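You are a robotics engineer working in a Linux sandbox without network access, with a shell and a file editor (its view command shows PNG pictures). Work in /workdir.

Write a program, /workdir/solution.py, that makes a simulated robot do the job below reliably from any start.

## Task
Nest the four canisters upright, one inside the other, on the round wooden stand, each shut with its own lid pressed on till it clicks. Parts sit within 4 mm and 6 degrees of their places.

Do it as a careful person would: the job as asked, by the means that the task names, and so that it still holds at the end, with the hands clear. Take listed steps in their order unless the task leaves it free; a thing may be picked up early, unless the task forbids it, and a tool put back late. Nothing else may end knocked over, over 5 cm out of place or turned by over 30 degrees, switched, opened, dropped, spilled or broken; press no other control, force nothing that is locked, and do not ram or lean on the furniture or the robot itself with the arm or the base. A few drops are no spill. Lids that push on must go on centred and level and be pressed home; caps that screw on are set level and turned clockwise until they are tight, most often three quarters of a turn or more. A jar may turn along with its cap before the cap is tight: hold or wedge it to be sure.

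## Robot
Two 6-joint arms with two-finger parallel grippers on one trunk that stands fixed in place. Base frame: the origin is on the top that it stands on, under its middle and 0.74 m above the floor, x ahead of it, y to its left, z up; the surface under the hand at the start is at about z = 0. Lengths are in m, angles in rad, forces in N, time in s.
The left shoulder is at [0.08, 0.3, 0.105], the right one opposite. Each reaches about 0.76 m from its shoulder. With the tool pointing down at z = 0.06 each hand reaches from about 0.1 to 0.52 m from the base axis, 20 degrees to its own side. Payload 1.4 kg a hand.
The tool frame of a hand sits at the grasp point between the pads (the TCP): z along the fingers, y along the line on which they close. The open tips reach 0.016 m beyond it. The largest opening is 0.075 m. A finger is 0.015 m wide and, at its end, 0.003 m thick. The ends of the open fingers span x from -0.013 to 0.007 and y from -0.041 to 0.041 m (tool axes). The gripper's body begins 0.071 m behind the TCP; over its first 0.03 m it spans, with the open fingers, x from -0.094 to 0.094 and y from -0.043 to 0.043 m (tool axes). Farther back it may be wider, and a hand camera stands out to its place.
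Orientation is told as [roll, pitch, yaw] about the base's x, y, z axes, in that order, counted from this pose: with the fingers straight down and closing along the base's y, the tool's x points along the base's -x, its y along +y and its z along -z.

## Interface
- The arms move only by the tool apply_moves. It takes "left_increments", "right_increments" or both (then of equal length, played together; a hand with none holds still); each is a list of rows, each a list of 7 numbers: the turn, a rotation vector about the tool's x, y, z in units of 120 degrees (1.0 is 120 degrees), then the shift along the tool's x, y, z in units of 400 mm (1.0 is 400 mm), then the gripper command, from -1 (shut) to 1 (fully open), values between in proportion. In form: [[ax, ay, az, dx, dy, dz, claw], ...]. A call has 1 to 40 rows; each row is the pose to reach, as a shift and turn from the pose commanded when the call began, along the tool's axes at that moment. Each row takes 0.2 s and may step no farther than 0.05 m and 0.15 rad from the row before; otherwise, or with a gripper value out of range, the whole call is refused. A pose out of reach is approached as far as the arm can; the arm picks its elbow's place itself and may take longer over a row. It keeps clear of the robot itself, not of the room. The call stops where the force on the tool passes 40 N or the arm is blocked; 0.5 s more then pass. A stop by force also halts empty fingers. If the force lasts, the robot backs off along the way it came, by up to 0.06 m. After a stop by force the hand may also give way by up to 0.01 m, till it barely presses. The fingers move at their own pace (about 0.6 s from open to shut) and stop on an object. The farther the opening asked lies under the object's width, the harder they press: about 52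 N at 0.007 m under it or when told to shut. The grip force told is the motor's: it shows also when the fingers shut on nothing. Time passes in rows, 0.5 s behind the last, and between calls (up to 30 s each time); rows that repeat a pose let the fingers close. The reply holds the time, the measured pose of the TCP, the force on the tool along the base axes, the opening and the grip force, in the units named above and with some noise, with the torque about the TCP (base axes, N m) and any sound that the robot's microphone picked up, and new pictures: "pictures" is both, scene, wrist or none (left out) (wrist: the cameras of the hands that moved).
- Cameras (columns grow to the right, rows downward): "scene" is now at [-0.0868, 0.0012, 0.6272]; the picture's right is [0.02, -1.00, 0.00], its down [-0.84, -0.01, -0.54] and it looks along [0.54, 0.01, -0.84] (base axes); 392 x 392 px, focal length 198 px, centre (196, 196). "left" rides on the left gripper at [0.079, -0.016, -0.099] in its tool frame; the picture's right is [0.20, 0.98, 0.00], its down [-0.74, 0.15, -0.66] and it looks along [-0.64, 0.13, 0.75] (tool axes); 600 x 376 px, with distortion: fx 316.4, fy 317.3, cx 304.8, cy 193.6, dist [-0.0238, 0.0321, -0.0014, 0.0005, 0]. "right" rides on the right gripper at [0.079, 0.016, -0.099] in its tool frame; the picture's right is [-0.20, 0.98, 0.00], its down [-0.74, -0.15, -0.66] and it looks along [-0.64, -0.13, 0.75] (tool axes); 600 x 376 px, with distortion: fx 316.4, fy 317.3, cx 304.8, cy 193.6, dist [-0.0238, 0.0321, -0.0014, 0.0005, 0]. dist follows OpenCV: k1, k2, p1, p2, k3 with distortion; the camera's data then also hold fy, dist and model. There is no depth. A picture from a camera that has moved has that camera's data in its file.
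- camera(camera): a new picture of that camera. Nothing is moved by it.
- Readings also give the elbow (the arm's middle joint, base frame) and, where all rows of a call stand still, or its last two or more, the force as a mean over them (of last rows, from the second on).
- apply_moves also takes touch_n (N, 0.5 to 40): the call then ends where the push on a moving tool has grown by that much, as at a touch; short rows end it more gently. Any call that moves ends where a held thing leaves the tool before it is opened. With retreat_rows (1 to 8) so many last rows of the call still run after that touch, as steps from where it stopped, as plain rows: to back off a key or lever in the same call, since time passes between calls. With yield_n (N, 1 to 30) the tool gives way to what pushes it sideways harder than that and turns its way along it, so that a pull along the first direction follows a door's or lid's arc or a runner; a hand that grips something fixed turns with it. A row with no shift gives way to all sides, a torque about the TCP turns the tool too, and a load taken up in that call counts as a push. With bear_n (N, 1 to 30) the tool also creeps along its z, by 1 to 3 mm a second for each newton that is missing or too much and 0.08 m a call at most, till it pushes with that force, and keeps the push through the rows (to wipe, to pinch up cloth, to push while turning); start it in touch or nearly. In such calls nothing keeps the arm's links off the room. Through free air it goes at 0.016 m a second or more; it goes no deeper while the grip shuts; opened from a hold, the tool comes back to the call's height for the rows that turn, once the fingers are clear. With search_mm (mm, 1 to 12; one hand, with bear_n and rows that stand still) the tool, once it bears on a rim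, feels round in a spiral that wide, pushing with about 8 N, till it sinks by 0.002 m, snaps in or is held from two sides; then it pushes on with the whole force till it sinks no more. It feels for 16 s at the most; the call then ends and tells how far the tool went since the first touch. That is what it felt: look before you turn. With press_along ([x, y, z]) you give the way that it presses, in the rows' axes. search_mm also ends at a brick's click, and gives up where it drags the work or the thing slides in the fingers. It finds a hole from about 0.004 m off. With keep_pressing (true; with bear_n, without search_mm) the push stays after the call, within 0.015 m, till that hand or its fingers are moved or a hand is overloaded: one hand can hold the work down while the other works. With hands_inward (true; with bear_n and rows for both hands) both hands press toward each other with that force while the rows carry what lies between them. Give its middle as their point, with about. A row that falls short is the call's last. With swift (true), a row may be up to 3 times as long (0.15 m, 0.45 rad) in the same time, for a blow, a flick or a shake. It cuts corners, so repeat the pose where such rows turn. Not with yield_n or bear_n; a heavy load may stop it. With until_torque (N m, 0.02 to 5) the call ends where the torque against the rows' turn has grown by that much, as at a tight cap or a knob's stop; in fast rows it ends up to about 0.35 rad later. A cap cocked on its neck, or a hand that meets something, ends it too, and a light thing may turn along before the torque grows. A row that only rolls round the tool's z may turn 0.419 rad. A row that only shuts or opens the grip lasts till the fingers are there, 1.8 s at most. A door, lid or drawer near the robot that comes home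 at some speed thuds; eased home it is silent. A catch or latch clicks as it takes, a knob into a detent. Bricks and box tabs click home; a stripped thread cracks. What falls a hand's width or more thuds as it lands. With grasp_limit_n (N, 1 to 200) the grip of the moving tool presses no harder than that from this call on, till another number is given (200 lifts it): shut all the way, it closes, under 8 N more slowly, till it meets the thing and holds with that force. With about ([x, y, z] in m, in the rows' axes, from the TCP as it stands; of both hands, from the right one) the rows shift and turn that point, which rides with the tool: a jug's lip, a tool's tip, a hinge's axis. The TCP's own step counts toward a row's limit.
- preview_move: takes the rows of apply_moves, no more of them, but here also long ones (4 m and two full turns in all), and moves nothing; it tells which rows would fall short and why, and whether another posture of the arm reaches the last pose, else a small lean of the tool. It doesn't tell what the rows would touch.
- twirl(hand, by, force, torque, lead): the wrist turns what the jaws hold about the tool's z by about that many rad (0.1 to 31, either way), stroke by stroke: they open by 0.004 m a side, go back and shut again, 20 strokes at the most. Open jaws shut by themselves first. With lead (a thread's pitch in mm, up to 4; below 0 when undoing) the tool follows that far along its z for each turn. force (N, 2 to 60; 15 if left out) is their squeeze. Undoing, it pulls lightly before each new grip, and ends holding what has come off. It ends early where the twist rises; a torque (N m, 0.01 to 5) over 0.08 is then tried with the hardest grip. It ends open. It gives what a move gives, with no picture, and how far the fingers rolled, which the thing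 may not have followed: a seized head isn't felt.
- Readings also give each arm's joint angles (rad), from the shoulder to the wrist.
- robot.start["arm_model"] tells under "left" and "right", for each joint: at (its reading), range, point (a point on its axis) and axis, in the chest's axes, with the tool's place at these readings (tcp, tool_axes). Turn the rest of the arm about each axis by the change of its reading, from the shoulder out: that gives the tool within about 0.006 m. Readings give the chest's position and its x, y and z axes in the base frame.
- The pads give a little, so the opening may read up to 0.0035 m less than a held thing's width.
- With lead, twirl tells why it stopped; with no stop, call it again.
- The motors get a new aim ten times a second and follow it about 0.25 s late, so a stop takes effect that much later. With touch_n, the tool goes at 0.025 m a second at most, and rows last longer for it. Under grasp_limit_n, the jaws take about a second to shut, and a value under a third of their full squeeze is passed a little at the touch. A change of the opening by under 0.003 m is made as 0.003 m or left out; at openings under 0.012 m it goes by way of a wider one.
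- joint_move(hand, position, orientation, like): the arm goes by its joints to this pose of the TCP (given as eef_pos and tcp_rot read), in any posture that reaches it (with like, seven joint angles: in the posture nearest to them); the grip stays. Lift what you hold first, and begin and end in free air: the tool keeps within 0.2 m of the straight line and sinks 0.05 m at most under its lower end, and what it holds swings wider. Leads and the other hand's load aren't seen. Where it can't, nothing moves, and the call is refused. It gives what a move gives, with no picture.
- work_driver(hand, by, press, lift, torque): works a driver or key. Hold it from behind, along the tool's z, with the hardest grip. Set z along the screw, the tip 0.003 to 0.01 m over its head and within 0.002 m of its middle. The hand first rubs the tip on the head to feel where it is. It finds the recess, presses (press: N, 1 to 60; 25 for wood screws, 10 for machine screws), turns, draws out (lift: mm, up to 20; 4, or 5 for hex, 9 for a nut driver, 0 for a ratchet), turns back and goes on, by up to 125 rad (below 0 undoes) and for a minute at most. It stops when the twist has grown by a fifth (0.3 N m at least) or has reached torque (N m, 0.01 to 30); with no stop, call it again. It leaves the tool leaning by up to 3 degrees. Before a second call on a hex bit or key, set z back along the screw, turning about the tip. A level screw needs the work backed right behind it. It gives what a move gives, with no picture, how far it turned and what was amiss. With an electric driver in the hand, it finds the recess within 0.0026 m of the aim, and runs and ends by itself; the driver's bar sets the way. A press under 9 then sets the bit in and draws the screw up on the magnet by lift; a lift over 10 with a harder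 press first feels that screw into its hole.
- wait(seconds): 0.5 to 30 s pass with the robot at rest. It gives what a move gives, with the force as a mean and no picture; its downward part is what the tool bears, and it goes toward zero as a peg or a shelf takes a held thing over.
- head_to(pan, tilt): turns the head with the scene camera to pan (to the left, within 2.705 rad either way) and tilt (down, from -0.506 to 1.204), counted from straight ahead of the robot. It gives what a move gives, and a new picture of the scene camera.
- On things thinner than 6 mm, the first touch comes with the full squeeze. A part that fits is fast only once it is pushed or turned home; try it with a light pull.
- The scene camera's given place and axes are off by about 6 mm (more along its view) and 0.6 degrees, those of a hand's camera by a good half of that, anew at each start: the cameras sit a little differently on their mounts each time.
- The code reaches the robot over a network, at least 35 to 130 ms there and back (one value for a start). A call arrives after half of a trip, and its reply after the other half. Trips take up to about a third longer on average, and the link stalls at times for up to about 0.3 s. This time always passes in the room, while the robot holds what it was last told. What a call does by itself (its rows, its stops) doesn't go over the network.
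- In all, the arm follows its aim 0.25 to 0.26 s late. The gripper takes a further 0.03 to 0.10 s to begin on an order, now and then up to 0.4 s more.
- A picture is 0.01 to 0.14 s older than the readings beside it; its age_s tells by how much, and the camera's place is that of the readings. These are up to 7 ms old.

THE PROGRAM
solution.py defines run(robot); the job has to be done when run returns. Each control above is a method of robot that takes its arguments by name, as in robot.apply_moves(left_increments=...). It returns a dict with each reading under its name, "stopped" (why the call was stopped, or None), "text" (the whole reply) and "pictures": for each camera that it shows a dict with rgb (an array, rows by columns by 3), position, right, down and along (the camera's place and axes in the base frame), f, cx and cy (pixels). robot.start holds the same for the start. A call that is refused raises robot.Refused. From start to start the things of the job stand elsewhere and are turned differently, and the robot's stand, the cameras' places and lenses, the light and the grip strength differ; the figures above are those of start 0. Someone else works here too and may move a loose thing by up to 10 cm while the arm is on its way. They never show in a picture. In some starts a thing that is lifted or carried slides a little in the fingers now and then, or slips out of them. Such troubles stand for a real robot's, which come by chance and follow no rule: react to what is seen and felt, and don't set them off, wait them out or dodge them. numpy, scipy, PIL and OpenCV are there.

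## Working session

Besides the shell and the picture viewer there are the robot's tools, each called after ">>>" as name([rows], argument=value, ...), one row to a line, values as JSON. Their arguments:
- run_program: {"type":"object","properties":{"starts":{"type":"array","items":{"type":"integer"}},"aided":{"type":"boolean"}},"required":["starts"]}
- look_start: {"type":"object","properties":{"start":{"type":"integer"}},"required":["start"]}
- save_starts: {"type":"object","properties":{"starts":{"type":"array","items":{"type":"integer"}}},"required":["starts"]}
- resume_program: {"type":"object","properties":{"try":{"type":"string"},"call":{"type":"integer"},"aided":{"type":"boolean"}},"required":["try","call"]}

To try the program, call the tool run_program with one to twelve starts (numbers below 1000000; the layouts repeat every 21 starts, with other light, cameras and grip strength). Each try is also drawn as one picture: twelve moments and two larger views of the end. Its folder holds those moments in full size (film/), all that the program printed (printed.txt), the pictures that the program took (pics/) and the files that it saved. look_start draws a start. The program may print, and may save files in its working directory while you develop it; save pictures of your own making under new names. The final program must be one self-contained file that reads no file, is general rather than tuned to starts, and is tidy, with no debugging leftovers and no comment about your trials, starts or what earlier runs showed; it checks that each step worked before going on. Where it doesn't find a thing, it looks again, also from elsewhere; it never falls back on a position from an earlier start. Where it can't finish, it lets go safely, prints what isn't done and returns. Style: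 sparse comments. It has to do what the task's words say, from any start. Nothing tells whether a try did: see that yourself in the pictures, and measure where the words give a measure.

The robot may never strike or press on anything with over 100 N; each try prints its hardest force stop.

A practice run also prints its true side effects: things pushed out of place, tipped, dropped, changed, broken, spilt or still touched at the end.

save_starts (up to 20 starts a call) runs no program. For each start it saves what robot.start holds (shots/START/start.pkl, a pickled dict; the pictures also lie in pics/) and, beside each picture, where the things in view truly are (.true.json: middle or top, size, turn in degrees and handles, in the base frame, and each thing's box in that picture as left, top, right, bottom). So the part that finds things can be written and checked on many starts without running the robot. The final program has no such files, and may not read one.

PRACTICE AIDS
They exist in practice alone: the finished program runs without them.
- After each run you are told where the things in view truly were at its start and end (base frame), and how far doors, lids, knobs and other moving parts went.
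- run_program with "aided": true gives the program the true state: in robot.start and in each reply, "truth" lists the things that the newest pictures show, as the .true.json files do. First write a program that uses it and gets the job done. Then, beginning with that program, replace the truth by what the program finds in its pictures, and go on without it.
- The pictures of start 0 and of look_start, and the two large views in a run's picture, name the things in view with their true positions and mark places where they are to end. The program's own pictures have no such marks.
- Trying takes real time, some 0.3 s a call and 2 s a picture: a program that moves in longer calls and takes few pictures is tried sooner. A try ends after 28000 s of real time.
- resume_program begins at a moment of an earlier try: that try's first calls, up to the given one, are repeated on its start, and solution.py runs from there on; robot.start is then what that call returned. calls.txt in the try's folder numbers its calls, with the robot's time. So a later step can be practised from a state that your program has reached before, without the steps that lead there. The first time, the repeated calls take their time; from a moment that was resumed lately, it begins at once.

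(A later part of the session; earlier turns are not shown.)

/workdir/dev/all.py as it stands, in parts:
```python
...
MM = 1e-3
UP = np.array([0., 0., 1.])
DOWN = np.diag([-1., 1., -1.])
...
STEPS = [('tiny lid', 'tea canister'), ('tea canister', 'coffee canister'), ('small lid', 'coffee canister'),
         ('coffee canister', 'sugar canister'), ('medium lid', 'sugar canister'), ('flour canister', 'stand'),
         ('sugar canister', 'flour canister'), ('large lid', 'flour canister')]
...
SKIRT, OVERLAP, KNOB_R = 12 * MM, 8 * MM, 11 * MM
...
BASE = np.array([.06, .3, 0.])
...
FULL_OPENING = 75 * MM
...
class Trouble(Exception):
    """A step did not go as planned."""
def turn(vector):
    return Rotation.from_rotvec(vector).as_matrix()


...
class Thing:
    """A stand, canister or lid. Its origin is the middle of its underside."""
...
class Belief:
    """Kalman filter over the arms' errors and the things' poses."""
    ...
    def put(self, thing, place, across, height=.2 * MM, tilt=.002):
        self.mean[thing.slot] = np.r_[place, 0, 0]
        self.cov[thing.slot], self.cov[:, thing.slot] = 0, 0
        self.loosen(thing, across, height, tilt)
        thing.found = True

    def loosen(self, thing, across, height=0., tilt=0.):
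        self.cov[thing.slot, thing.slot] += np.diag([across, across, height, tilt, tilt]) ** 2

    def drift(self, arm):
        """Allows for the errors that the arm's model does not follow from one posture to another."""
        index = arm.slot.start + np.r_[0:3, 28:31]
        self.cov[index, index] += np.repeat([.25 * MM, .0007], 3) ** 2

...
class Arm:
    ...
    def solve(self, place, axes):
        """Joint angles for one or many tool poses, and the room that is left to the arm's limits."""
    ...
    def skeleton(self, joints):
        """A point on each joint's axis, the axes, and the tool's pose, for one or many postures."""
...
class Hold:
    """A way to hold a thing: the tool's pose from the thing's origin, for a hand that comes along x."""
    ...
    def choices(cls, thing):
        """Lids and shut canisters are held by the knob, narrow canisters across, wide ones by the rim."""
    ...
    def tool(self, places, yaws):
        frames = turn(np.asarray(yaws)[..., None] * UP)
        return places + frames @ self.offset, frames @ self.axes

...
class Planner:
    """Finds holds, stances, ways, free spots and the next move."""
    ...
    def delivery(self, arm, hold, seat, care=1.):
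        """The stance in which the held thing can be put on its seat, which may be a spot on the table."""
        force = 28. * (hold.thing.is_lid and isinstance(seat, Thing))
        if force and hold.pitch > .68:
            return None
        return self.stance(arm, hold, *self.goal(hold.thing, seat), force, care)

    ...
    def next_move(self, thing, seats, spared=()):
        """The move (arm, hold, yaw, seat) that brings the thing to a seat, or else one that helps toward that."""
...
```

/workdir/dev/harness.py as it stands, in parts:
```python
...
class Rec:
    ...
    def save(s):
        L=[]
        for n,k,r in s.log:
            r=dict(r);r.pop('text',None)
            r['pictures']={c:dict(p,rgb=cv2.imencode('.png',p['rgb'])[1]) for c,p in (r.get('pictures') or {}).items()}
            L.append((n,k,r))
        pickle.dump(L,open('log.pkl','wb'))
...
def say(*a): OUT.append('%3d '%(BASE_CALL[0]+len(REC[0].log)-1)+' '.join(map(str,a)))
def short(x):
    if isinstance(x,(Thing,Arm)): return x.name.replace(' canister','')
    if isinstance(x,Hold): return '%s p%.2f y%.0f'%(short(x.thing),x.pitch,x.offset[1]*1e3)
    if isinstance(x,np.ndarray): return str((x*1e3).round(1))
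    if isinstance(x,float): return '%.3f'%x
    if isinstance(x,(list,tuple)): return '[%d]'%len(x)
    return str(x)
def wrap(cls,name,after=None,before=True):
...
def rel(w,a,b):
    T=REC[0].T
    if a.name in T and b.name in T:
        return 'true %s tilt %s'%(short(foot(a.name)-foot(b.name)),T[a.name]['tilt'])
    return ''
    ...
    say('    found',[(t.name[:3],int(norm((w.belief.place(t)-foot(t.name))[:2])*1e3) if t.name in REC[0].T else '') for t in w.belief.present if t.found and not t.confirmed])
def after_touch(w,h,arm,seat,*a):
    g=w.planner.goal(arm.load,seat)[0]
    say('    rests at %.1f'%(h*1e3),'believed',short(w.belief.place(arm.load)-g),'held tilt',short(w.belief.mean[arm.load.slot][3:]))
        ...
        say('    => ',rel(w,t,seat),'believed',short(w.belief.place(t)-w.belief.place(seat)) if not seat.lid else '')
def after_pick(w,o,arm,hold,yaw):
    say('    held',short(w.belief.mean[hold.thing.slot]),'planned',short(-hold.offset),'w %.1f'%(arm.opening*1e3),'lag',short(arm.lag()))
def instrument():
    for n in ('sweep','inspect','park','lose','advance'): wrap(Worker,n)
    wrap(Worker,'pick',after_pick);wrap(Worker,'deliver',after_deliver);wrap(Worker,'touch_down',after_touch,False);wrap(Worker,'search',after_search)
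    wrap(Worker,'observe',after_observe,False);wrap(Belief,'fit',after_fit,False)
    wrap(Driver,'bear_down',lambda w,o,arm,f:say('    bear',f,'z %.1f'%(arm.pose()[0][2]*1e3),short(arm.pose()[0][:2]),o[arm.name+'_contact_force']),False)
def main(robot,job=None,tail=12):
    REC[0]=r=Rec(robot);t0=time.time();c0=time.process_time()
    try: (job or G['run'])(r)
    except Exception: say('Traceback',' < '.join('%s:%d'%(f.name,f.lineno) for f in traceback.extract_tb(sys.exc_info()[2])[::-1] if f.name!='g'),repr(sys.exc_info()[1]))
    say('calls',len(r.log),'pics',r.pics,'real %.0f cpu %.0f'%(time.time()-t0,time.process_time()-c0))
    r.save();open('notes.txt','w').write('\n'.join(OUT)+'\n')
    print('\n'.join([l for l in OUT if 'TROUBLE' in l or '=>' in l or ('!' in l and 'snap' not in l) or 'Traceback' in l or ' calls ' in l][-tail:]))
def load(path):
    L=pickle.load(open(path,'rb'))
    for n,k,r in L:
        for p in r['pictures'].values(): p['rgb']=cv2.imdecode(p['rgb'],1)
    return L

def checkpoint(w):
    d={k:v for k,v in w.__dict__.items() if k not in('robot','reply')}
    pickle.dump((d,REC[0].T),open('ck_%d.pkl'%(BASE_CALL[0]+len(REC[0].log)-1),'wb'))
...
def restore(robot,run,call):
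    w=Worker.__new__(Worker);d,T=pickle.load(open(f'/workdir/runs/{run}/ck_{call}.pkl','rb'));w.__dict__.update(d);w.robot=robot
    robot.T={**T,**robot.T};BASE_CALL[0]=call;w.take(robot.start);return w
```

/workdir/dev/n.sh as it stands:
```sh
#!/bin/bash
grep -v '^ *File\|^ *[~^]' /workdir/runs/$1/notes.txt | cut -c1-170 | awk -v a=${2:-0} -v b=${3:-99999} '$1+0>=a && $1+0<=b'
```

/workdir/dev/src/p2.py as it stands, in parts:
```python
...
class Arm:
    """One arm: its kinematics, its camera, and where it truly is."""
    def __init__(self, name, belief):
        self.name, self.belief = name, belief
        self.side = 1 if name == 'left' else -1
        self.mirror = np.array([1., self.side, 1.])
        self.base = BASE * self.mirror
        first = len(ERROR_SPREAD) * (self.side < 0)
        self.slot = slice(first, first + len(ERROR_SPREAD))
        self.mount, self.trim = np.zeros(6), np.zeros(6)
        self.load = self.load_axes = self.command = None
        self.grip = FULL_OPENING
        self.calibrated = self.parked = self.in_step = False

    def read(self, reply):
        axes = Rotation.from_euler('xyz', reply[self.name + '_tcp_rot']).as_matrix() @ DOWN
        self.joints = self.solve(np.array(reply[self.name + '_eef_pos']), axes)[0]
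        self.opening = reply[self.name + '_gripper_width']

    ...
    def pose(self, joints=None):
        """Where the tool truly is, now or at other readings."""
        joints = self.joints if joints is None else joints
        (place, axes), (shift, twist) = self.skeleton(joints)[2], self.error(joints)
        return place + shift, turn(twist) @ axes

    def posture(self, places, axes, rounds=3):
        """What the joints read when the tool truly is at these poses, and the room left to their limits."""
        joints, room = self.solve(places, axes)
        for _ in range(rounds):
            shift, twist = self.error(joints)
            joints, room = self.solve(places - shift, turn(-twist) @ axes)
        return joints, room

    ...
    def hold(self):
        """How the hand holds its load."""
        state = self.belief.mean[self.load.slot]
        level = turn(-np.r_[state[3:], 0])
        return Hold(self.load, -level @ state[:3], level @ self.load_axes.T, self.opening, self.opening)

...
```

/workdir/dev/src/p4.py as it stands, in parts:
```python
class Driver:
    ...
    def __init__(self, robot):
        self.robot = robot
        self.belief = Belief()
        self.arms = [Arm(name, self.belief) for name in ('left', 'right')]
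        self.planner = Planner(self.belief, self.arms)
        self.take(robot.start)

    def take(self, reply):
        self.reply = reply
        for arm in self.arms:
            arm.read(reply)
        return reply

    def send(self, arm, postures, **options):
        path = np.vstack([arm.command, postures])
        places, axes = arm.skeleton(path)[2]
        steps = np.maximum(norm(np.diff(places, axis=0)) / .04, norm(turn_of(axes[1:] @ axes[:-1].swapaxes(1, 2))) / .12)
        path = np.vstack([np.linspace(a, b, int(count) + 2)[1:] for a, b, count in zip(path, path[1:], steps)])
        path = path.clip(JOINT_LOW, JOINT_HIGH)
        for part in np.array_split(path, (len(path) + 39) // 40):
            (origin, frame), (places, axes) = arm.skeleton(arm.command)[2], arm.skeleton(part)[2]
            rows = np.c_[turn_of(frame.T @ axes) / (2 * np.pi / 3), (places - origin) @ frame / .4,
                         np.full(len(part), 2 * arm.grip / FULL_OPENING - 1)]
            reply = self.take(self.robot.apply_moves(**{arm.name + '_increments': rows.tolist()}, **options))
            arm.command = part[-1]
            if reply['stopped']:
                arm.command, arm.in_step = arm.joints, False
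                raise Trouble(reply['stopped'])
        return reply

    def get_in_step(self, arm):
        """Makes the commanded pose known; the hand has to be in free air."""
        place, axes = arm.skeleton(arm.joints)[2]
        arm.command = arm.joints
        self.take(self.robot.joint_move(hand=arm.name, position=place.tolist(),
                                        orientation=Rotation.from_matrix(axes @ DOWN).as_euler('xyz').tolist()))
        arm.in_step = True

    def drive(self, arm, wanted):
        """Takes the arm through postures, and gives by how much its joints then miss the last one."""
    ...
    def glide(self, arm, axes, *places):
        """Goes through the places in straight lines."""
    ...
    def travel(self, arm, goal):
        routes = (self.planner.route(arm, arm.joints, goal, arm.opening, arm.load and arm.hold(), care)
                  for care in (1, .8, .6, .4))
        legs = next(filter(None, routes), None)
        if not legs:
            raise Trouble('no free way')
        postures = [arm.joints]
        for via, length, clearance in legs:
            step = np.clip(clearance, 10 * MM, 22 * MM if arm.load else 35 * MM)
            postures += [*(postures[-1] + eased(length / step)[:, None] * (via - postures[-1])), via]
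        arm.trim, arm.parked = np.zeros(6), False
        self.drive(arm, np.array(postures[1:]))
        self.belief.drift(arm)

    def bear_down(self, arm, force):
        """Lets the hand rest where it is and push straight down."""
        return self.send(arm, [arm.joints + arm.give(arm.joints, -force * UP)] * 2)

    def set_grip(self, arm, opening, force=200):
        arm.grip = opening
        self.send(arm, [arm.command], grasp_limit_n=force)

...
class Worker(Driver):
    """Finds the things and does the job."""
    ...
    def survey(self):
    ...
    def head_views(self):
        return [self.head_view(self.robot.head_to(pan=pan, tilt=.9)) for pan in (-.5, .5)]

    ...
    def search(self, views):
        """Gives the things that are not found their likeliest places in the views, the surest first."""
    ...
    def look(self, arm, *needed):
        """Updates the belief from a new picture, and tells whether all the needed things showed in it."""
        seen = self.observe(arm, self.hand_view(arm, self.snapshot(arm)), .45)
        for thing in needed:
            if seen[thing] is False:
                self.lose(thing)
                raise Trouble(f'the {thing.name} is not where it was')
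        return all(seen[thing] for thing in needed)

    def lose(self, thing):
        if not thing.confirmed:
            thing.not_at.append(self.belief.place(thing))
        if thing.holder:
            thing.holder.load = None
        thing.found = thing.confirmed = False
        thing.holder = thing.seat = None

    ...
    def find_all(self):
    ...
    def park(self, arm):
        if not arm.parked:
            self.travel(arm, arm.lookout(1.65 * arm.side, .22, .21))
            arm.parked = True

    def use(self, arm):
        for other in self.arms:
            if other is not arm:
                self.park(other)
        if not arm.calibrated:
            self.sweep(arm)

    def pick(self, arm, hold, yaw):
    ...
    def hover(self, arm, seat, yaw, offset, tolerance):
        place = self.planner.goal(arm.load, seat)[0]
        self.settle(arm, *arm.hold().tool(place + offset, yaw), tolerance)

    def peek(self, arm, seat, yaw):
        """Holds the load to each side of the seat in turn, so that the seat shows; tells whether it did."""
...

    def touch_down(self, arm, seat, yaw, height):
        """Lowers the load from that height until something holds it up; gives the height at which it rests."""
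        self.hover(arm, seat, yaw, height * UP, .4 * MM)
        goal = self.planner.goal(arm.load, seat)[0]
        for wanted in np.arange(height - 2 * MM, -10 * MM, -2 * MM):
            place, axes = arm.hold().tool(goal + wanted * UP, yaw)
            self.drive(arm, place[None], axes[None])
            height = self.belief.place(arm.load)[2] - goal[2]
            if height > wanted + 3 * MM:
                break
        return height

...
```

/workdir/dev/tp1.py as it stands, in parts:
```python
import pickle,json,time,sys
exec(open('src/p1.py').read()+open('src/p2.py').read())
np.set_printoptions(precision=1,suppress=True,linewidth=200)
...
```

```bash
cd /workdir/dev && cp src/p4.py src/p4_old.txt && python - <<'E'
s=open('src/p4.py').read()
a=s.index('    def touch_down(')
new='''    def lower(self, arm, seat, yaw, height):
        """Lowers the load from that height until it rests; gives how far it then is from its goal."""
        self.hover(arm, seat, yaw, height * UP, .5 * MM)
        goal = self.planner.goal(arm.load, seat)[0]
        self.glide(arm, *arm.hold().tool(goal - 2 * MM * UP, yaw)[::-1])
        self.bear_down(arm, 3.)
        return self.belief.place(arm.load) - goal

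    def let_go(self, arm):
        """Opens the hand; gives where the load was left."""
        thing = arm.load
        self.bear_down(arm, 1.)
        place = self.belief.place(thing)
        arm.load = thing.holder = None
        self.set_grip(arm, next(Hold.choices(thing)).opening)
        return place

    def shut(self, arm, canister, yaw):
        lid = arm.load
        self.sounds.clear()
        if self.lower(arm, canister, yaw, OVERLAP + 4 * MM)[2] < 4 * MM:
            for force in np.arange(6., 35., 4.):
                if 'snap' not in self.sounds:
                    self.bear_down(arm, force)
        if 'snap' not in self.sounds:
            self.bear_down(arm, 1.)
            self.belief.loosen(canister, 2 * MM)
            self.belief.loosen(lid, MM, MM, .03)
            raise Trouble(f'the {lid.name} did not click')
        self.let_go(arm)
        canister.lid = lid
        for inner in [lid] + [other for other in self.belief.present if other.seat is canister]:
            canister.weight += inner.weight
            canister.is_full |= inner is not lid
            self.belief.present.remove(inner)
        self.belief.loosen(canister, 1.5 * MM)
        self.back_off(arm)
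        self.look(arm, canister)

    def set_down(self, arm, seat, yaw):
        thing, on_table = arm.load, not isinstance(seat, Thing)
        goal, rise, _ = self.planner.goal(thing, seat)
        height = 5 * MM if on_table or not seat.is_stand else rise - 17 * MM
        if not on_table:
            self.hover(arm, seat, yaw, (height + 4 * MM) * UP, 1.5 * MM)
            self.look(arm, thing, seat)
        if self.lower(arm, seat, yaw, height)[2] > 5 * MM:
            self.belief.loosen(thing, MM, MM, .03)
            raise Trouble(f'the {thing.name} does not go down')
        self.belief.put(thing, np.r_[self.let_go(arm)[:2], goal[2]], 2 * MM, .3 * MM)
        thing.seat = None if on_table else seat
        self.back_off(arm)
        self.look(arm, thing)

    def deliver(self, arm, seat):
        """Puts the load on its seat, which is a thing or a spot on the table."""
        thing, on_table = arm.load, not isinstance(seat, Thing)
        stance = self.planner.delivery(arm, arm.hold(), seat, .3)
        if not stance:
            raise Trouble(f'no room to put the {thing.name} down')
        yaw = stance[0]
        goal, rise, _ = self.planner.goal(thing, seat)
        self.travel(arm, arm.posture(*arm.hold().tool(goal + rise * UP, yaw))[0])
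        self.belief.loosen(thing, .3 * MM, .3 * MM, .003)
        if on_table:
            self.look(arm, thing)
        else:
            self.belief.loosen(seat, .5 * MM)
            if not self.peek(arm, seat, yaw):
                raise Trouble(f'the {seat.name} does not show')
        self.hover(arm, seat, yaw, rise * UP, 2 * MM)
        (self.shut if thing.is_lid and not on_table else self.set_down)(arm, seat, yaw)

    def advance(self, thing, seat):
        """Puts the thing on its seat, or does one move that helps toward that."""
        move = self.planner.next_move(thing, [seat])
        if not move:
            raise Trouble(f'no way to bring the {thing.name} to the {seat.name}')
        arm, hold, yaw, arm.errand = move
        ready = arm.calibrated
        self.use(arm)
        if ready:
            arm.tries = 0
            self.pick(arm, hold, yaw)
            self.deliver(arm, arm.errand)

    def unload(self, arm):
        """Tries the delivery again, or else puts the load on the table."""
        seat = arm.errand
        arm.tries += 1
        if arm.tries > 3 or not isinstance(seat, Thing) or not seat.confirmed:
            if not all(thing.found for thing in self.belief.present):
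                self.search(self.head_views())
            spots = self.planner.spots(arm.load, arm.pose()[0])
            seat = next((spot for spot in spots if self.planner.delivery(arm, arm.hold(), spot)), spots[0])
        self.deliver(arm, seat)

    def undone(self):
        steps = [(self.things[thing], self.things[seat]) for thing, seat in STEPS]
        return [(thing, seat) for thing, seat in steps if thing.seat is not seat and seat.lid is not thing]

    def work(self):
        self.survey()
        self.finish()

    def finish(self):
        for _ in range(24):
            try:
                for arm in self.arms:
                    self.back_off(arm)
                    if arm.load:
                        self.unload(arm)
                self.find_all()
                if not self.undone():
                    break
                self.advance(*self.undone()[0])
            except Trouble:
                pass
        for arm in self.arms:
            self.park(arm)


def run(robot):
    Worker(robot).work()
'''
s=s[:a]+new
s=s.replace('''        self.planner = Planner(self.belief, self.arms)
        self.take(robot.start)
''','''        self.planner = Planner(self.belief, self.arms)
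        self.sounds = []
        self.take(robot.start)
''')
s=s.replace('''            arm.command = part[-1]
            if reply['stopped']:
                arm.command, arm.in_step = arm.joints, False
''','''            arm.command = part[-1]
            self.sounds += str(reply.get('heard')).replace(',', ' ').split()
            if reply['stopped']:
                arm.command, arm.in_step = arm.joints, False
''')
s=s.replace('''        arm.trim, arm.parked = np.zeros(6), False
        self.drive(arm, np.array(postures[1:]))
        self.belief.drift(arm)
''','''        arm.trim, arm.parked, arm.free_z = np.zeros(6), False, 0.
        self.belief.drift(arm)
        self.drive(arm, np.array(postures[1:]))
        arm.free_z = arm.pose(goal)[0][2]

    def back_off(self, arm):
        """Rises straight to the height at which the hand arrived."""
        place, axes = arm.pose()
        if place[2] < arm.free_z - 10 * MM:
            self.glide(arm, axes, np.r_[place[:2], arm.free_z])
        if not arm.in_step:
            self.get_in_step(arm)
''')
s=s.replace('''        for thing in needed:
            if seen[thing] is False:
                self.lose(thing)
''','''        for thing in needed:
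            if seen[thing] is False and not thing.holder:
                self.lose(thing)
''')
open('src/p4.py','w').write(s)
s=open('src/p2.py').read()
s=s.replace('''        self.load = self.load_axes = self.command = None
        self.grip = FULL_OPENING
''','''        self.load = self.load_axes = self.errand = self.command = None
        self.grip, self.free_z, self.tries = FULL_OPENING, 0., 0
''')
open('src/p2.py','w').write(s)
s=open('harness.py').read()
a=s.index('def after_touch');b=s.index('def after_pick')
s=s[:a]+'''def after_lower(w,h,arm,seat,*a):
    say('    rests at',short(h),'held tilt',short(w.belief.mean[arm.load.slot][3:]),'w %.1f'%(arm.opening*1e3))
def after_deliver(w,o,arm,seat):
    if isinstance(seat,Thing):
        t=seat.lid or [x for x in w.belief.present if x.seat is seat][0]
        say('    => ',short(t),rel(w,t,seat),'believed '+short(w.belief.place(t)-w.belief.place(seat)) if not seat.lid else '')
    checkpoint(w)
'''+s[b:]
s=s.replace("wrap(Worker,'touch_down',after_touch,False)","wrap(Worker,'lower',after_lower,False);wrap(Worker,'unload');wrap(Worker,'survey',lambda w,o:checkpoint(w))")
s=s.replace("w.take(robot.start);return w","w.take(robot.start);w.sounds=getattr(w,'sounds',[])\n    for a in w.arms: a.__dict__={**Arm(a.name,w.belief).__dict__,**a.__dict__}\n    for t in w.things.values(): t.__dict__={**Thing(t.name,0).__dict__,**t.__dict__}\n    return w")
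open('harness.py','w').write(s)
E
grep -n "heard" /workdir/runs/01[0-6]*/notes.txt | head -3; grep -h '!' /workdir/runs/01[0-6]*/notes.txt | head; grep -h "=>" /workdir/runs/015*/notes.txt | cut -c1-120
cat > /workdir/solution.py <<'E'
import sys; sys.path.insert(0,'/workdir/dev')
import harness
harness.instrument()
def job(robot):
    harness.restore(robot,'014_start17',55).finish()
def run(robot):
    harness.main(robot,job,30)
E
```

```text
 80    ! None thud
 65 => tiny lid 6 w 22.0 8.4 [0.417, -0.646, 0.014] [0.068, 0.068, 0.028] 0 yaw -37
 68 => tiny lid 15 w 21.7 10.4 [0.417, -0.646, 0.014] [0.068, 0.068, 0.028] 0 yaw -37
 71 => tiny lid 30 w 20.6 28.2 [0.417, -0.646, 0.014] [0.068, 0.068, 0.028] 0 yaw -37
 74 => tiny lid 200 w 20.3 53.7 [0.417, -0.646, 0.014] [0.068, 0.068, 0.028] 0 yaw -37
 85 => large lid 6 w 22.9 8.6 [0.299, -0.451, 0.014] [0.164, 0.164, 0.028] 0 yaw -1
 88 => large lid 15 w 22.6 14.7 [0.299, -0.451, 0.014] [0.164, 0.164, 0.028] 0 yaw -1
 91 => large lid 30 w 22.6 26.5 [0.299, -0.45, 0.014] [0.164, 0.164, 0.028] 0 yaw -1
 94 => large lid 200 w 22.6 53.0 [0.299, -0.45, 0.014] [0.164, 0.164, 0.028] 0 yaw -1
```

>>> resume_program(try="014_start17", call=55, aided=true)

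```text
start 17: the program ran to its end; ended at 373 s after 106 calls; force stops 0; side effects: none; picture: runs/017_start17/film.png
truly, at the start (base frame, m): wooden stand middle [0.375, -0.25, 0.011], turned -90.0 degrees; flour canister middle [0.518, 0.015, 0.062], turned 178.0 degrees; sugar canister middle [0.587, -0.308, 0.048], turned -117.0 degrees; coffee canister middle [0.438, -0.473, 0.035], turned -96.0 degrees; tea canister middle [0.429, 0.157, 0.021], turned 152.0 degrees; large canister lid middle [0.299, -0.451, 0.014], turned -180.0 degrees; medium canister lid middle [0.158, -0.158, 0.014], turned -163.0 degrees; small canister lid middle [0.154, 0.06, 0.014], turned 80.0 degrees; tiny canister lid middle [0.416, -0.647, 0.014], turned 54.0 degrees
truly, at the end (base frame, m): wooden stand middle [0.375, -0.25, 0.011], turned -90.0 degrees; flour canister middle [0.518, 0.015, 0.062], turned 178.0 degrees; sugar canister middle [0.587, -0.308, 0.048], turned -117.0 degrees; coffee canister middle [0.438, -0.473, 0.035], turned -96.0 degrees; tea canister middle [0.43, 0.158, 0.021], turned 152.0 degrees; large canister lid middle [0.299, -0.451, 0.014], turned -180.0 degrees; medium canister lid middle [0.158, -0.158, 0.014], turned -163.0 degrees; small canister lid middle [0.154, 0.06, 0.014], turned 80.0 degrees; tiny canister lid middle [0.43, 0.158, 0.048], turned 148.0 degrees
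 89    TROUBLE in deliver the hand is held up
 92    TROUBLE in pick the hand is held up
 95    TROUBLE in pick the hand is held up
 98    TROUBLE in pick the hand is held up
101    TROUBLE in pick the hand is held up
104    TROUBLE in pick the hand is held up
107    TROUBLE in pick the hand is held up
110    TROUBLE in pick the hand is held up
113    TROUBLE in pick the hand is held up
116    TROUBLE in pick the hand is held up
119    TROUBLE in pick the hand is held up
122    TROUBLE in pick the hand is held up
125    TROUBLE in pick the hand is held up
128    TROUBLE in pick the hand is held up
131    TROUBLE in pick the hand is held up
134    TROUBLE in pick the hand is held up
137    TROUBLE in pick the hand is held up
140    TROUBLE in pick the hand is held up
143    TROUBLE in pick the hand is held up
146    TROUBLE in pick the hand is held up
149    TROUBLE in pick the hand is held up
152    TROUBLE in pick the hand is held up
155    TROUBLE in pick the hand is held up
158    TROUBLE in pick the hand is held up
161    TROUBLE in park the hand is held up
161 Traceback drive:995 < travel:1031 < park:1195 < finish:1372 < job:5 < main:81 Trouble('the hand is held up')
161 calls 107 pics 5 real 176 cpu 32
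```

```bash
cd /workdir/dev && ./n.sh 017_start17 55 96; python - <<'E'
from harness import *
L=load('/workdir/runs/017_start17/log.pkl')
for i in range(24,40):
    n,k,r=L[i];print(i+55,n,len(k.get('left_increments',k.get('right_increments',[]))),[x for x in k if 'incr' in x],r['time_s'],r['left_eef_pos'],r['right_eef_pos'],r['right_gripper_width'],r.get('heard'))
E
```

```text
 55 advance tiny lid tea
 55 park left
 55 pick right tiny lid p0.60 y-0 -0.779
 58     see tin+62/85/4.4
 61     see tin+55/81/1.1
 67     see tin+49/51/1.2
 67     held [  5.   -0.1 -29.1   2.4   0.9] planned [  6.6   0.  -30.5] w 22.6 lag [  2.3 -10.5  -2.4   5.4  -0.3   2.2]
 67 deliver right tea
 71     see tin+39/36/0.1 tea+46/69/2.5
 73     see tin+40/40/0.2 tea+48/52/1.9 flo+66/55/6.6
 80     bear 3.0 z 62.3 [434.4 149.5] [1.7, 3.0, 5.8]
 80     rests at [ 1.  1. -1.] held tilt [2.3 1.5] w 22.6
 81     bear 6.0 z 61.4 [434.2 148.5] [2.5, 3.7, 7.4]
 82     bear 10.0 z 59.5 [433.2 148.1] [-0.3, 0.4, 9.6]
 83     bear 14.0 z 57.5 [431.2 147.6] [1.4, 2.1, 14.0]
 84     bear 18.0 z 54.9 [429.6 147.4] [1.4, 0.5, 17.4]
 85    ! None snap
 85     bear 22.0 z 51.3 [429.  146.6] [-0.8, 0.8, 21.3]
 86     bear 1.0 z 60.9 [433.8 149.6] [1.4, 2.9, 3.1]
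 89    TROUBLE in deliver the hand is held up
 89 advance tea coffee
 89 park left
 89 pick right tea p0.74 y-0 0.876
 92    TROUBLE in pick the hand is held up
 92 advance tea coffee
 92 park left
 92 pick right tea p0.74 y-0 0.876
 95    TROUBLE in pick the hand is held up
 95 advance tea coffee
 95 park left
 95 pick right tea p0.74 y-0 0.876
79 apply_moves 4 ['right_increments'] 227.1 [0.0338, 0.5117, 0.2171] [0.4241, 0.1649, 0.0779] 0.0226 None
80 apply_moves 2 ['right_increments'] 228.0 [0.0338, 0.5117, 0.2171] [0.4244, 0.1639, 0.0763] 0.0226 None
81 apply_moves 2 ['right_increments'] 229.0 [0.0338, 0.5117, 0.2171] [0.4242, 0.1629, 0.0753] 0.0226 None
82 apply_moves 2 ['right_increments'] 230.0 [0.0338, 0.5117, 0.2171] [0.4232, 0.1626, 0.0734] 0.0226 None
83 apply_moves 2 ['right_increments'] 231.0 [0.0338, 0.5117, 0.2171] [0.4212, 0.1622, 0.0714] 0.0226 None
84 apply_moves 2 ['right_increments'] 232.0 [0.0338, 0.5117, 0.2171] [0.4196, 0.1621, 0.0687] 0.0226 None
85 apply_moves 2 ['right_increments'] 233.0 [0.0338, 0.5116, 0.2171] [0.419, 0.1615, 0.0651] 0.0229 snap
86 apply_moves 5 ['right_increments'] 234.6 [0.0338, 0.5116, 0.2171] [0.4238, 0.1641, 0.075] 0.0229 None
87 apply_moves 1 ['right_increments'] 236.0 [0.0338, 0.5116, 0.2171] [0.4251, 0.1644, 0.0765] 0.0447 None
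88 apply_moves 6 ['right_increments'] 237.8 [0.0338, 0.5116, 0.2171] [0.4227, 0.1632, 0.1075] 0.0447 None
89 apply_moves 1 ['right_increments'] 238.6 [0.0338, 0.5116, 0.2171] [0.4212, 0.1611, 0.101] 0.0447 None
90 apply_moves 1 ['right_increments'] 240.0 [0.0338, 0.5116, 0.2171] [0.4211, 0.161, 0.1007] 0.0447 None
91 apply_moves 4 ['right_increments'] 241.4 [0.0338, 0.5116, 0.2171] [0.4206, 0.1579, 0.1153] 0.0447 None
92 apply_moves 1 ['right_increments'] 242.2 [0.0338, 0.5116, 0.2171] [0.4187, 0.156, 0.108] 0.0447 None
93 apply_moves 1 ['right_increments'] 244.5 [0.0338, 0.5116, 0.2171] [0.4186, 0.156, 0.1079] 0.0447 None
94 apply_moves 10 ['right_increments'] 247.2 [0.0338, 0.5116, 0.2171] [0.4221, 0.1566, 0.1271] 0.0447 None
```

View /workdir/runs/017_start17/film.png

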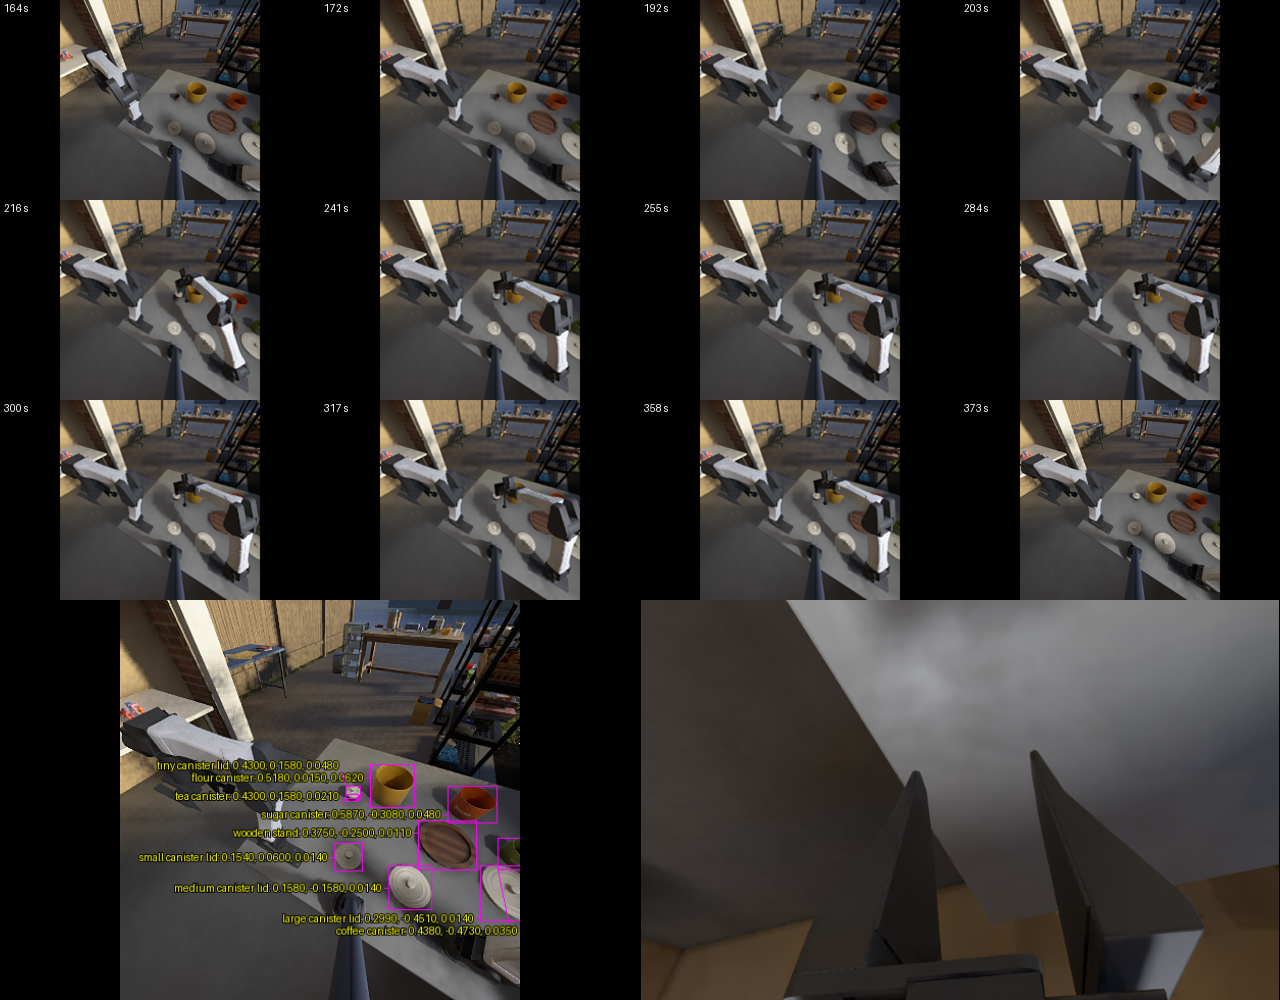

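```bash
cd /workdir/dev && cat > cm.py <<'E'
"""cm.py RUN BASE a b side : dead-reckoned command against readings"""
from harness import *
run,base,a,b,side=sys.argv[1],*map(int,sys.argv[2:5]),sys.argv[5]
L=pickle.load(open(f'/workdir/runs/{run}/log.pkl','rb'));arm=Arm(side,Belief());np.set_printoptions(precision=3,suppress=True,linewidth=200)
cmd=None
if base:
    d,T=pickle.load(open(f'/workdir/runs/{sys.argv[6]}/ck_{base}.pkl','rb'));A=[x for x in d['arms'] if x.name==side][0];cmd=A.skeleton(A.command)[2]
for i,(n,k,r) in enumerate(L):
    arm.read(r)
    if n=='joint_move' and k['hand']==side: cmd=np.array(k['position']),Rotation.from_euler('xyz',k['orientation']).as_matrix()@DOWN
    if cmd is None: cmd=arm.skeleton(arm.joints)[2]
    rows=k.get(side+'_increments')
    if rows:
        row=np.array(rows[-1]);cmd=cmd[0]+cmd[1]@row[3:6]*.4,cmd[1]@turn(row[:3]*2*np.pi/3)
    if a<=i+base<=b:
        q,room=arm.solve(*cmd);print(i+base,len(rows or []),'cmd',q,'room %.2f'%room,'lag',q-arm.joints,r['text'][:0], r.get('stopped') or '')
        if os.environ.get('TXT'): print('    ',r.get('text'))
E
sed -i "s/r=dict(r);r.pop('text',None)/r=dict(r);r['text']=r.get('text','').split('time_s')[0][:400]/" harness.py; sed -i "s/,r\['text'\]\[:0\], /,/" cm.py
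python cm.py 017_start17 55 77 92 right 014_start17; tail -n +85 /workdir/runs/017_start17/calls.txt | head -5 | cut -c1-300
```

```text
77 6 cmd [0.907 0.867 0.804 0.781 1.577 0.018] room 0.10 lag [ 0.004 -0.016  0.006 -0.009  0.003  0.001] 
78 6 cmd [0.908 0.867 0.804 0.783 1.578 0.017] room 0.10 lag [ 0.003 -0.012  0.003 -0.008  0.002 -0.   ] 
79 4 cmd [0.909 0.863 0.871 0.722 1.578 0.016] room 0.13 lag [ 0.002 -0.013  0.009 -0.005  0.003 -0.001] 
80 2 cmd [0.906 0.897 0.875 0.762 1.575 0.017] room 0.13 lag [ 0.002  0.02   0.011  0.035  0.002 -0.   ] 
81 2 cmd [0.904 0.92  0.891 0.797 1.573 0.016] room 0.14 lag [ 0.001  0.042  0.027  0.065  0.001 -0.001] 
82 2 cmd [0.903 0.949 0.91  0.846 1.573 0.017] room 0.14 lag [-0.     0.076  0.03   0.124  0.003  0.001] 
83 2 cmd [0.904 0.972 0.944 0.881 1.571 0.016] room 0.16 lag [-0.002  0.107  0.043  0.171  0.001 -0.001] 
84 2 cmd [0.906 0.993 0.983 0.915 1.571 0.016] room 0.18 lag [-0.002  0.129  0.07   0.211  0.002 -0.   ] 
85 2 cmd [0.908 1.019 1.013 0.952 1.571 0.015] room 0.19 lag [0.001 0.157 0.084 0.259 0.005 0.   ] 
86 5 cmd [0.907 0.869 0.933 0.704 1.566 0.014] room 0.15 lag [ 0.002  0.018  0.008  0.029 -0.007 -0.001] 
87 1 cmd [0.907 0.869 0.933 0.704 1.566 0.014] room 0.15 lag [ 0.003  0.021  0.006  0.035 -0.008 -0.001] 
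88 6 cmd [0.906 0.851 0.78  0.797 1.576 0.014] room 0.09 lag [-0.003  0.08  -0.189  0.151 -0.007 -0.001] 
89 1 cmd [0.909 0.771 0.968 0.647 1.583 0.015] room 0.17 lag [-0.002  0.054 -0.137  0.119 -0.009 -0.003] 
90 1 cmd [0.909 0.771 0.968 0.647 1.583 0.015] room 0.17 lag [-0.002  0.055 -0.14   0.121 -0.009 -0.003] 
91 4 cmd [0.904 0.703 1.055 0.572 1.576 0.01 ] room 0.21 lag [-0.004  0.057 -0.146  0.13  -0.013 -0.006] 
92 1 cmd [0.908 0.646 1.201 0.442 1.589 0.016] room 0.29 lag [-0.002  0.037 -0.11   0.108 -0.008 -0.003] 
85 233.0 s apply_moves
86 234.6 s apply_moves
87 236.0 s apply_moves
88 237.8 s apply_moves
89 238.6 s apply_moves
```

```bash
cd /workdir/dev && sed -i "s/'lag',q-arm.joints,/'lag',q-arm.joints,'xyz',short(cmd[0]-arm.skeleton(arm.joints)[2][0]),short(turn_of(cmd[1]@arm.skeleton(arm.joints)[2][1].T)),/" cm.py && python cm.py 017_start17 55 78 94 right 014_start17 | cut -c1-8,58-; python - <<'E'
from harness import *
np.set_printoptions(precision=4)
L=pickle.load(open('/workdir/runs/017_start17/log.pkl','rb'))
for i in (86,88): print(np.array(L[i-55][1]['right_increments'])*[2.09,2.09,2.09,400,400,400,1])
print(L[88-55][2].keys())
E
```

```text
78 6 cmdlag [ 0.003 -0.012  0.003 -0.008  0.002 -0.   ] xyz [-0.3  1.9  6.9] [ 12.6 -12.5   2. ] 
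79 4 cmdlag [ 0.002 -0.013  0.009 -0.005  0.003 -0.001] xyz [-0.9  0.2  4.8] [ 5.7 -7.8  1. ] 
80 2 cmdlag [ 0.002  0.02   0.011  0.035  0.002 -0.   ] xyz [ -7.2  -7.9 -19.2] [-53.1  39.4   0.9] 
81 2 cmdlag [ 0.001  0.042  0.027  0.065  0.001 -0.001] xyz [-14.2 -17.4 -39.5] [-106.4   82.3    1.5] 
82 2 cmdlag [-0.     0.076  0.03   0.124  0.003  0.001] xyz [-24.1 -31.7 -62.9] [-182.3  140.5   -2.9] 
83 2 cmdlag [-0.002  0.107  0.043  0.171  0.001 -0.001] xyz [-34.7 -46.5 -85.1] [-253.2  197.5   -1.9] 
84 2 cmdlag [-0.002  0.129  0.07   0.211  0.002 -0.   ] xyz [ -47.3  -62.7 -104.4] [-324.3  251.4   -2.7] 
85 2 cmdlag [0.001 0.157 0.084 0.259 0.005 0.   ] xyz [ -61.   -78.8 -121.2] [-397.4  305.    -1.5] 
86 5 cmdlag [ 0.002  0.018  0.008  0.029 -0.007 -0.001] xyz [ -7.1  -5.6 -16.7] [-41.1  37.9   7. ] 
87 1 cmdlag [ 0.003  0.021  0.006  0.035 -0.008 -0.001] xyz [ -8.4  -5.9 -18.2] [-45.6  43.5   8.3] 
88 6 cmdlag [-0.003  0.08  -0.189  0.151 -0.007 -0.001] xyz [1.9 1.6 6.6] [-30.1  29.4   3.1] 
89 1 cmdlag [-0.002  0.054 -0.137  0.119 -0.009 -0.003] xyz [1.5 2.1 6.5] [-25.6  25.5   6.5] 
90 1 cmdlag [-0.002  0.055 -0.14   0.121 -0.009 -0.003] xyz [1.6 2.2 6.8] [-25.6  25.5   6.5] 
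91 4 cmdlag [-0.004  0.057 -0.146  0.13  -0.013 -0.006] xyz [2.6 2.7 7.3] [-28.9  28.2   9.8] 
92 1 cmdlag [-0.002  0.037 -0.11   0.108 -0.008 -0.003] xyz [1.9 1.9 7.3] [-26.2  23.3   5.5] 
93 1 cmdlag [-0.003  0.036 -0.107  0.105 -0.008 -0.004] xyz [2.  1.9 7.4] [-24.6  22.    5.5] 
94 10 cm lag [-0.001  0.077 -0.147  0.131 -0.015 -0.005] xyz [ 1.1  4.  -4.5] [-45.1  43.2  13.4] 
[[  -0.0029   -0.1193    0.      -29.9357    0.5529  -19.1654   -1.    ]
 [  -0.0057   -0.2385   -0.0001  -58.9575    1.0856  -41.916    -1.    ]
 [  -0.0085   -0.3578   -0.0004  -86.6413    1.5926  -68.1942   -1.    ]
 [  -0.0112   -0.477    -0.0008 -112.5691    2.069   -97.892    -1.    ]
 [  -0.0112   -0.477    -0.0008 -112.5691    2.069   -97.892    -1.    ]]
[[  0.0015  -0.0132   0.0001  -5.1792  -0.2213  -3.8353   0.2   ]
 [  0.0031  -0.0263   0.0001 -12.4166  -0.4923 -10.6345   0.2   ]
 [  0.0046  -0.0394   0.0001 -20.7793  -0.7923 -19.205    0.2   ]
 [  0.0061  -0.0525   0.0002 -29.0486  -1.0929 -27.8773   0.2   ]
 [  0.0077  -0.0656   0.0003 -36.0534  -1.3658 -34.9516   0.2   ]
 [  0.0092  -0.0788   0.0004 -40.9808  -1.5902 -39.1556   0.2   ]]
dict_keys(['stopped', 'time_s', 'left_eef_pos', 'left_tcp_rot', 'left_contact_force', 'left_torque', 'left_gripper_width', 'left_grip_force', 'left_joint angles', 'left_elbow', 'right_eef_pos', 'right_tcp_rot', 'right_contact_force', 'right_torque', 'right_gripper_width', 'right_grip_force', 'right_joint angles', 'right_elbow', "right joints allow a turn about the tool's z of", 'chest position', 'chest axes', 'head pan, tilt', 'truth', 'pictures'])
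```

```bash
cd /workdir/dev && cat > /workdir/solution.py <<'E'
import pickle,numpy as np
def run(robot):
    L=pickle.load(open('/workdir/runs/017_start17/log.pkl','rb'))
    def show(r): print(r['text'].split('left_eef_pos')[0][:500].replace('\n',' | '),r['right_eef_pos'],r['right_tcp_rot'],r['right_contact_force'],r['right_joint angles'])
    show(robot.start)
    show(robot.apply_moves(**L[87-55][1]))
    rows=L[88-55][1]['right_increments']
    print(robot.preview_move(right_increments=rows)['text'][:600])
    show(robot.apply_moves(right_increments=[[0,0,0,0,0,0,.2]]*2))
    show(robot.apply_moves(right_increments=rows))
    show(robot.apply_moves(right_increments=[[0,0,0,0,0,0,.2]]*4))
E
```

```text
(no output)
```

>>> resume_program(try="017_start17", call=86, aided=true)

```text
start 17: the program ran to its end; ended at 240 s after 5 calls; force stops 0; side effects: none; picture: runs/018_start17/film.png
truly, at the start (base frame, m): wooden stand middle [0.375, -0.25, 0.011], turned -90.0 degrees; flour canister middle [0.518, 0.015, 0.062], turned 178.0 degrees; sugar canister middle [0.587, -0.308, 0.048], turned -117.0 degrees; coffee canister middle [0.438, -0.473, 0.035], turned -96.0 degrees; tea canister middle [0.429, 0.157, 0.021], turned 152.0 degrees; large canister lid middle [0.299, -0.451, 0.014], turned -180.0 degrees; medium canister lid middle [0.158, -0.158, 0.014], turned -163.0 degrees; small canister lid middle [0.154, 0.06, 0.014], turned 80.0 degrees; tiny canister lid middle [0.416, -0.647, 0.014], turned 54.0 degrees
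truly, at the end (base frame, m): wooden stand middle [0.375, -0.25, 0.011], turned -90.0 degrees; flour canister middle [0.518, 0.015, 0.062], turned 178.0 degrees; sugar canister middle [0.587, -0.308, 0.048], turned -117.0 degrees; coffee canister middle [0.438, -0.473, 0.035], turned -96.0 degrees; tea canister middle [0.43, 0.158, 0.021], turned 151.0 degrees; large canister lid middle [0.299, -0.451, 0.014], turned -180.0 degrees; medium canister lid middle [0.158, -0.158, 0.014], turned -163.0 degrees; small canister lid middle [0.154, 0.06, 0.014], turned 80.0 degrees; tiny canister lid middle [0.43, 0.158, 0.048], turned 148.0 degrees
time_s: 234.6 |  [0.4241, 0.164, 0.0749] [0.01, -0.691, 0.885] [2.3, 2.3, 4.3] [0.904, 0.848, 0.0, 0.929, 0.672, 1.573, 0.016]
time_s: 236.0 |  [0.4253, 0.1646, 0.0765] [0.009, -0.698, 0.885] [0.8, 0.5, 0.9] [0.904, 0.848, 0.0, 0.929, 0.667, 1.574, 0.016]
every row is in reach
time_s: 237.1 |  [0.4253, 0.1646, 0.0764] [0.009, -0.698, 0.885] [1.7, 2.0, 1.2] [0.904, 0.848, 0.0, 0.929, 0.667, 1.574, 0.016]
time_s: 238.9 |  [0.4227, 0.1606, 0.106] [0.0, -0.754, 0.885] [5.9, 7.1, 1.2] [0.906, 0.763, 0.0, 0.988, 0.637, 1.585, 0.016]
time_s: 240.3 |  [0.423, 0.161, 0.1061] [0.002, -0.756, 0.885] [2.8, 4.8, 0.7] [0.906, 0.763, 0.0, 0.99, 0.635, 1.585, 0.016]
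```

```bash
cd /workdir/dev && cat > /workdir/solution.py <<'E'
import pickle,numpy as np
def run(robot):
    L=pickle.load(open('/workdir/runs/017_start17/log.pkl','rb'))
    def show(r): print(r['right_eef_pos'],r['right_tcp_rot'],r['right_contact_force'],r['right_torque'],np.array(r['right_joint angles'])[[1,3,4]])
    show(robot.start)
    show(robot.apply_moves(**L[87-55][1]))
    p=.66;up=np.array([-np.sin(p),0,-np.cos(p)])/400
    for d in (10,10,10,10,10,10):
        show(robot.apply_moves(right_increments=[[0,0,0,*(up*d),.2]]*2))
    for d in range(5):
        show(robot.apply_moves(right_increments=[[0,-.02/2.094,0,0,0,0,.2]]*2))
    for d in range(8):
        show(robot.apply_moves(right_increments=[[0,.02/2.094,0,0,0,0,.2]]*2))
E
```

```text
(no output)
```

>>> resume_program(try="017_start17", call=86, aided=true)

```text
start 17: the program ran to its end; ended at 255 s after 20 calls; force stops 0; side effects: none; picture: runs/019_start17/film.png
truly, at the start (base frame, m): wooden stand middle [0.375, -0.25, 0.011], turned -90.0 degrees; flour canister middle [0.518, 0.015, 0.062], turned 178.0 degrees; sugar canister middle [0.587, -0.308, 0.048], turned -117.0 degrees; coffee canister middle [0.438, -0.473, 0.035], turned -96.0 degrees; tea canister middle [0.429, 0.157, 0.021], turned 152.0 degrees; large canister lid middle [0.299, -0.451, 0.014], turned -180.0 degrees; medium canister lid middle [0.158, -0.158, 0.014], turned -163.0 degrees; small canister lid middle [0.154, 0.06, 0.014], turned 80.0 degrees; tiny canister lid middle [0.416, -0.647, 0.014], turned 54.0 degrees
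truly, at the end (base frame, m): wooden stand middle [0.375, -0.25, 0.011], turned -90.0 degrees; flour canister middle [0.518, 0.015, 0.062], turned 178.0 degrees; sugar canister middle [0.587, -0.308, 0.048], turned -117.0 degrees; coffee canister middle [0.438, -0.473, 0.035], turned -96.0 degrees; tea canister middle [0.428, 0.155, 0.021], turned 152.0 degrees; large canister lid middle [0.299, -0.451, 0.014], turned -180.0 degrees; medium canister lid middle [0.158, -0.158, 0.014], turned -163.0 degrees; small canister lid middle [0.154, 0.06, 0.014], turned 80.0 degrees; tiny canister lid middle [0.428, 0.155, 0.048], turned 148.0 degrees
[0.4241, 0.164, 0.0749] [0.01, -0.691, 0.885] [2.3, 2.3, 4.3] [-0.09, 0.06, -0.03] [0.848 0.929 0.672]
[0.4253, 0.1646, 0.0765] [0.009, -0.698, 0.885] [0.8, 0.5, 0.9] [-0.01, -0.02, -0.03] [0.848 0.929 0.667]
[0.4231, 0.1638, 0.0762] [0.011, -0.726, 0.885] [2.8, 4.8, 2.8] [0.01, 0.01, 0.01] [0.803 1.019 0.592]
[0.4199, 0.1598, 0.0764] [0.009, -0.703, 0.885] [0.4, -1.0, -1.5] [0.04, -0.08, 0.06] [0.803 1.011 0.625]
[0.4175, 0.1566, 0.0844] [0.009, -0.686, 0.885] [-0.9, -2.2, -1.9] [0.05, -0.02, 0.03] [0.801 0.972 0.682]
[0.4179, 0.1564, 0.0958] [0.009, -0.689, 0.885] [-1.5, -2.7, -1.3] [0.01, -0.03, 0.02] [0.801 0.93  0.721]
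[0.4173, 0.1558, 0.108] [0.009, -0.693, 0.885] [-4.1, -5.4, -2.9] [0.04, -0.04, 0.04] [0.799 0.883 0.764]
[0.4177, 0.1555, 0.1233] [0.009, -0.702, 0.885] [-3.8, -4.7, -2.9] [0.03, -0.03, 0.05] [0.803 0.822 0.813]
[0.4173, 0.1553, 0.1094] [0.009, -0.695, 0.885] [2.2, 2.9, 0.6] [-0.01, 0.02, -0.01] [0.794 0.888 0.764]
[0.4172, 0.1555, 0.1106] [0.009, -0.716, 0.885] [3.7, 5.1, 1.2] [0.0, 0.03, 0.02] [0.768 0.942 0.716]
[0.4172, 0.1556, 0.1104] [0.007, -0.736, 0.885] [2.9, 3.9, 0.7] [-0.06, 0.01, 0.04] [0.742 0.997 0.665]
[0.4169, 0.1554, 0.111] [0.007, -0.752, 0.885] [4.4, 5.4, 1.5] [-0.02, 0.03, 0.01] [0.721 1.037 0.63 ]
[0.4169, 0.1555, 0.1108] [0.009, -0.773, 0.883] [2.8, 3.6, 0.9] [-0.07, -0.01, 0.05] [0.7   1.086 0.583]
[0.4158, 0.1548, 0.1161] [0.007, -0.768, 0.885] [-1.6, -2.8, -1.2] [0.05, -0.01, 0.04] [0.7   1.059 0.613]
[0.4169, 0.1557, 0.1234] [0.009, -0.768, 0.883] [-3.3, -4.0, -2.4] [-0.02, -0.02, 0.04] [0.709 1.018 0.648]
[0.4159, 0.1554, 0.122] [0.009, -0.747, 0.885] [-3.2, -5.0, -1.9] [0.05, -0.03, 0.04] [0.731 0.972 0.691]
[0.4155, 0.1551, 0.1224] [0.007, -0.724, 0.886] [-3.0, -3.4, -1.9] [0.03, -0.06, 0.04] [0.757 0.915 0.745]
[0.416, 0.1556, 0.1232] [0.007, -0.709, 0.887] [-3.2, -4.0, -2.4] [0.0, 0.0, 0.01] [0.785 0.855 0.792]
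[0.4161, 0.1561, 0.1232] [0.009, -0.684, 0.886] [-1.9, -4.7, -1.3] [0.0, -0.03, 0.04] [0.827 0.771 0.859]
[0.416, 0.1561, 0.1236] [0.007, -0.663, 0.889] [-3.9, -4.4, -1.9] [0.04, -0.03, 0.03] [0.867 0.686 0.923]
[0.4167, 0.1564, 0.1239] [0.007, -0.651, 0.888] [-3.1, -2.6, -0.6] [0.04, -0.07, 0.02] [0.904 0.613 0.974]
```

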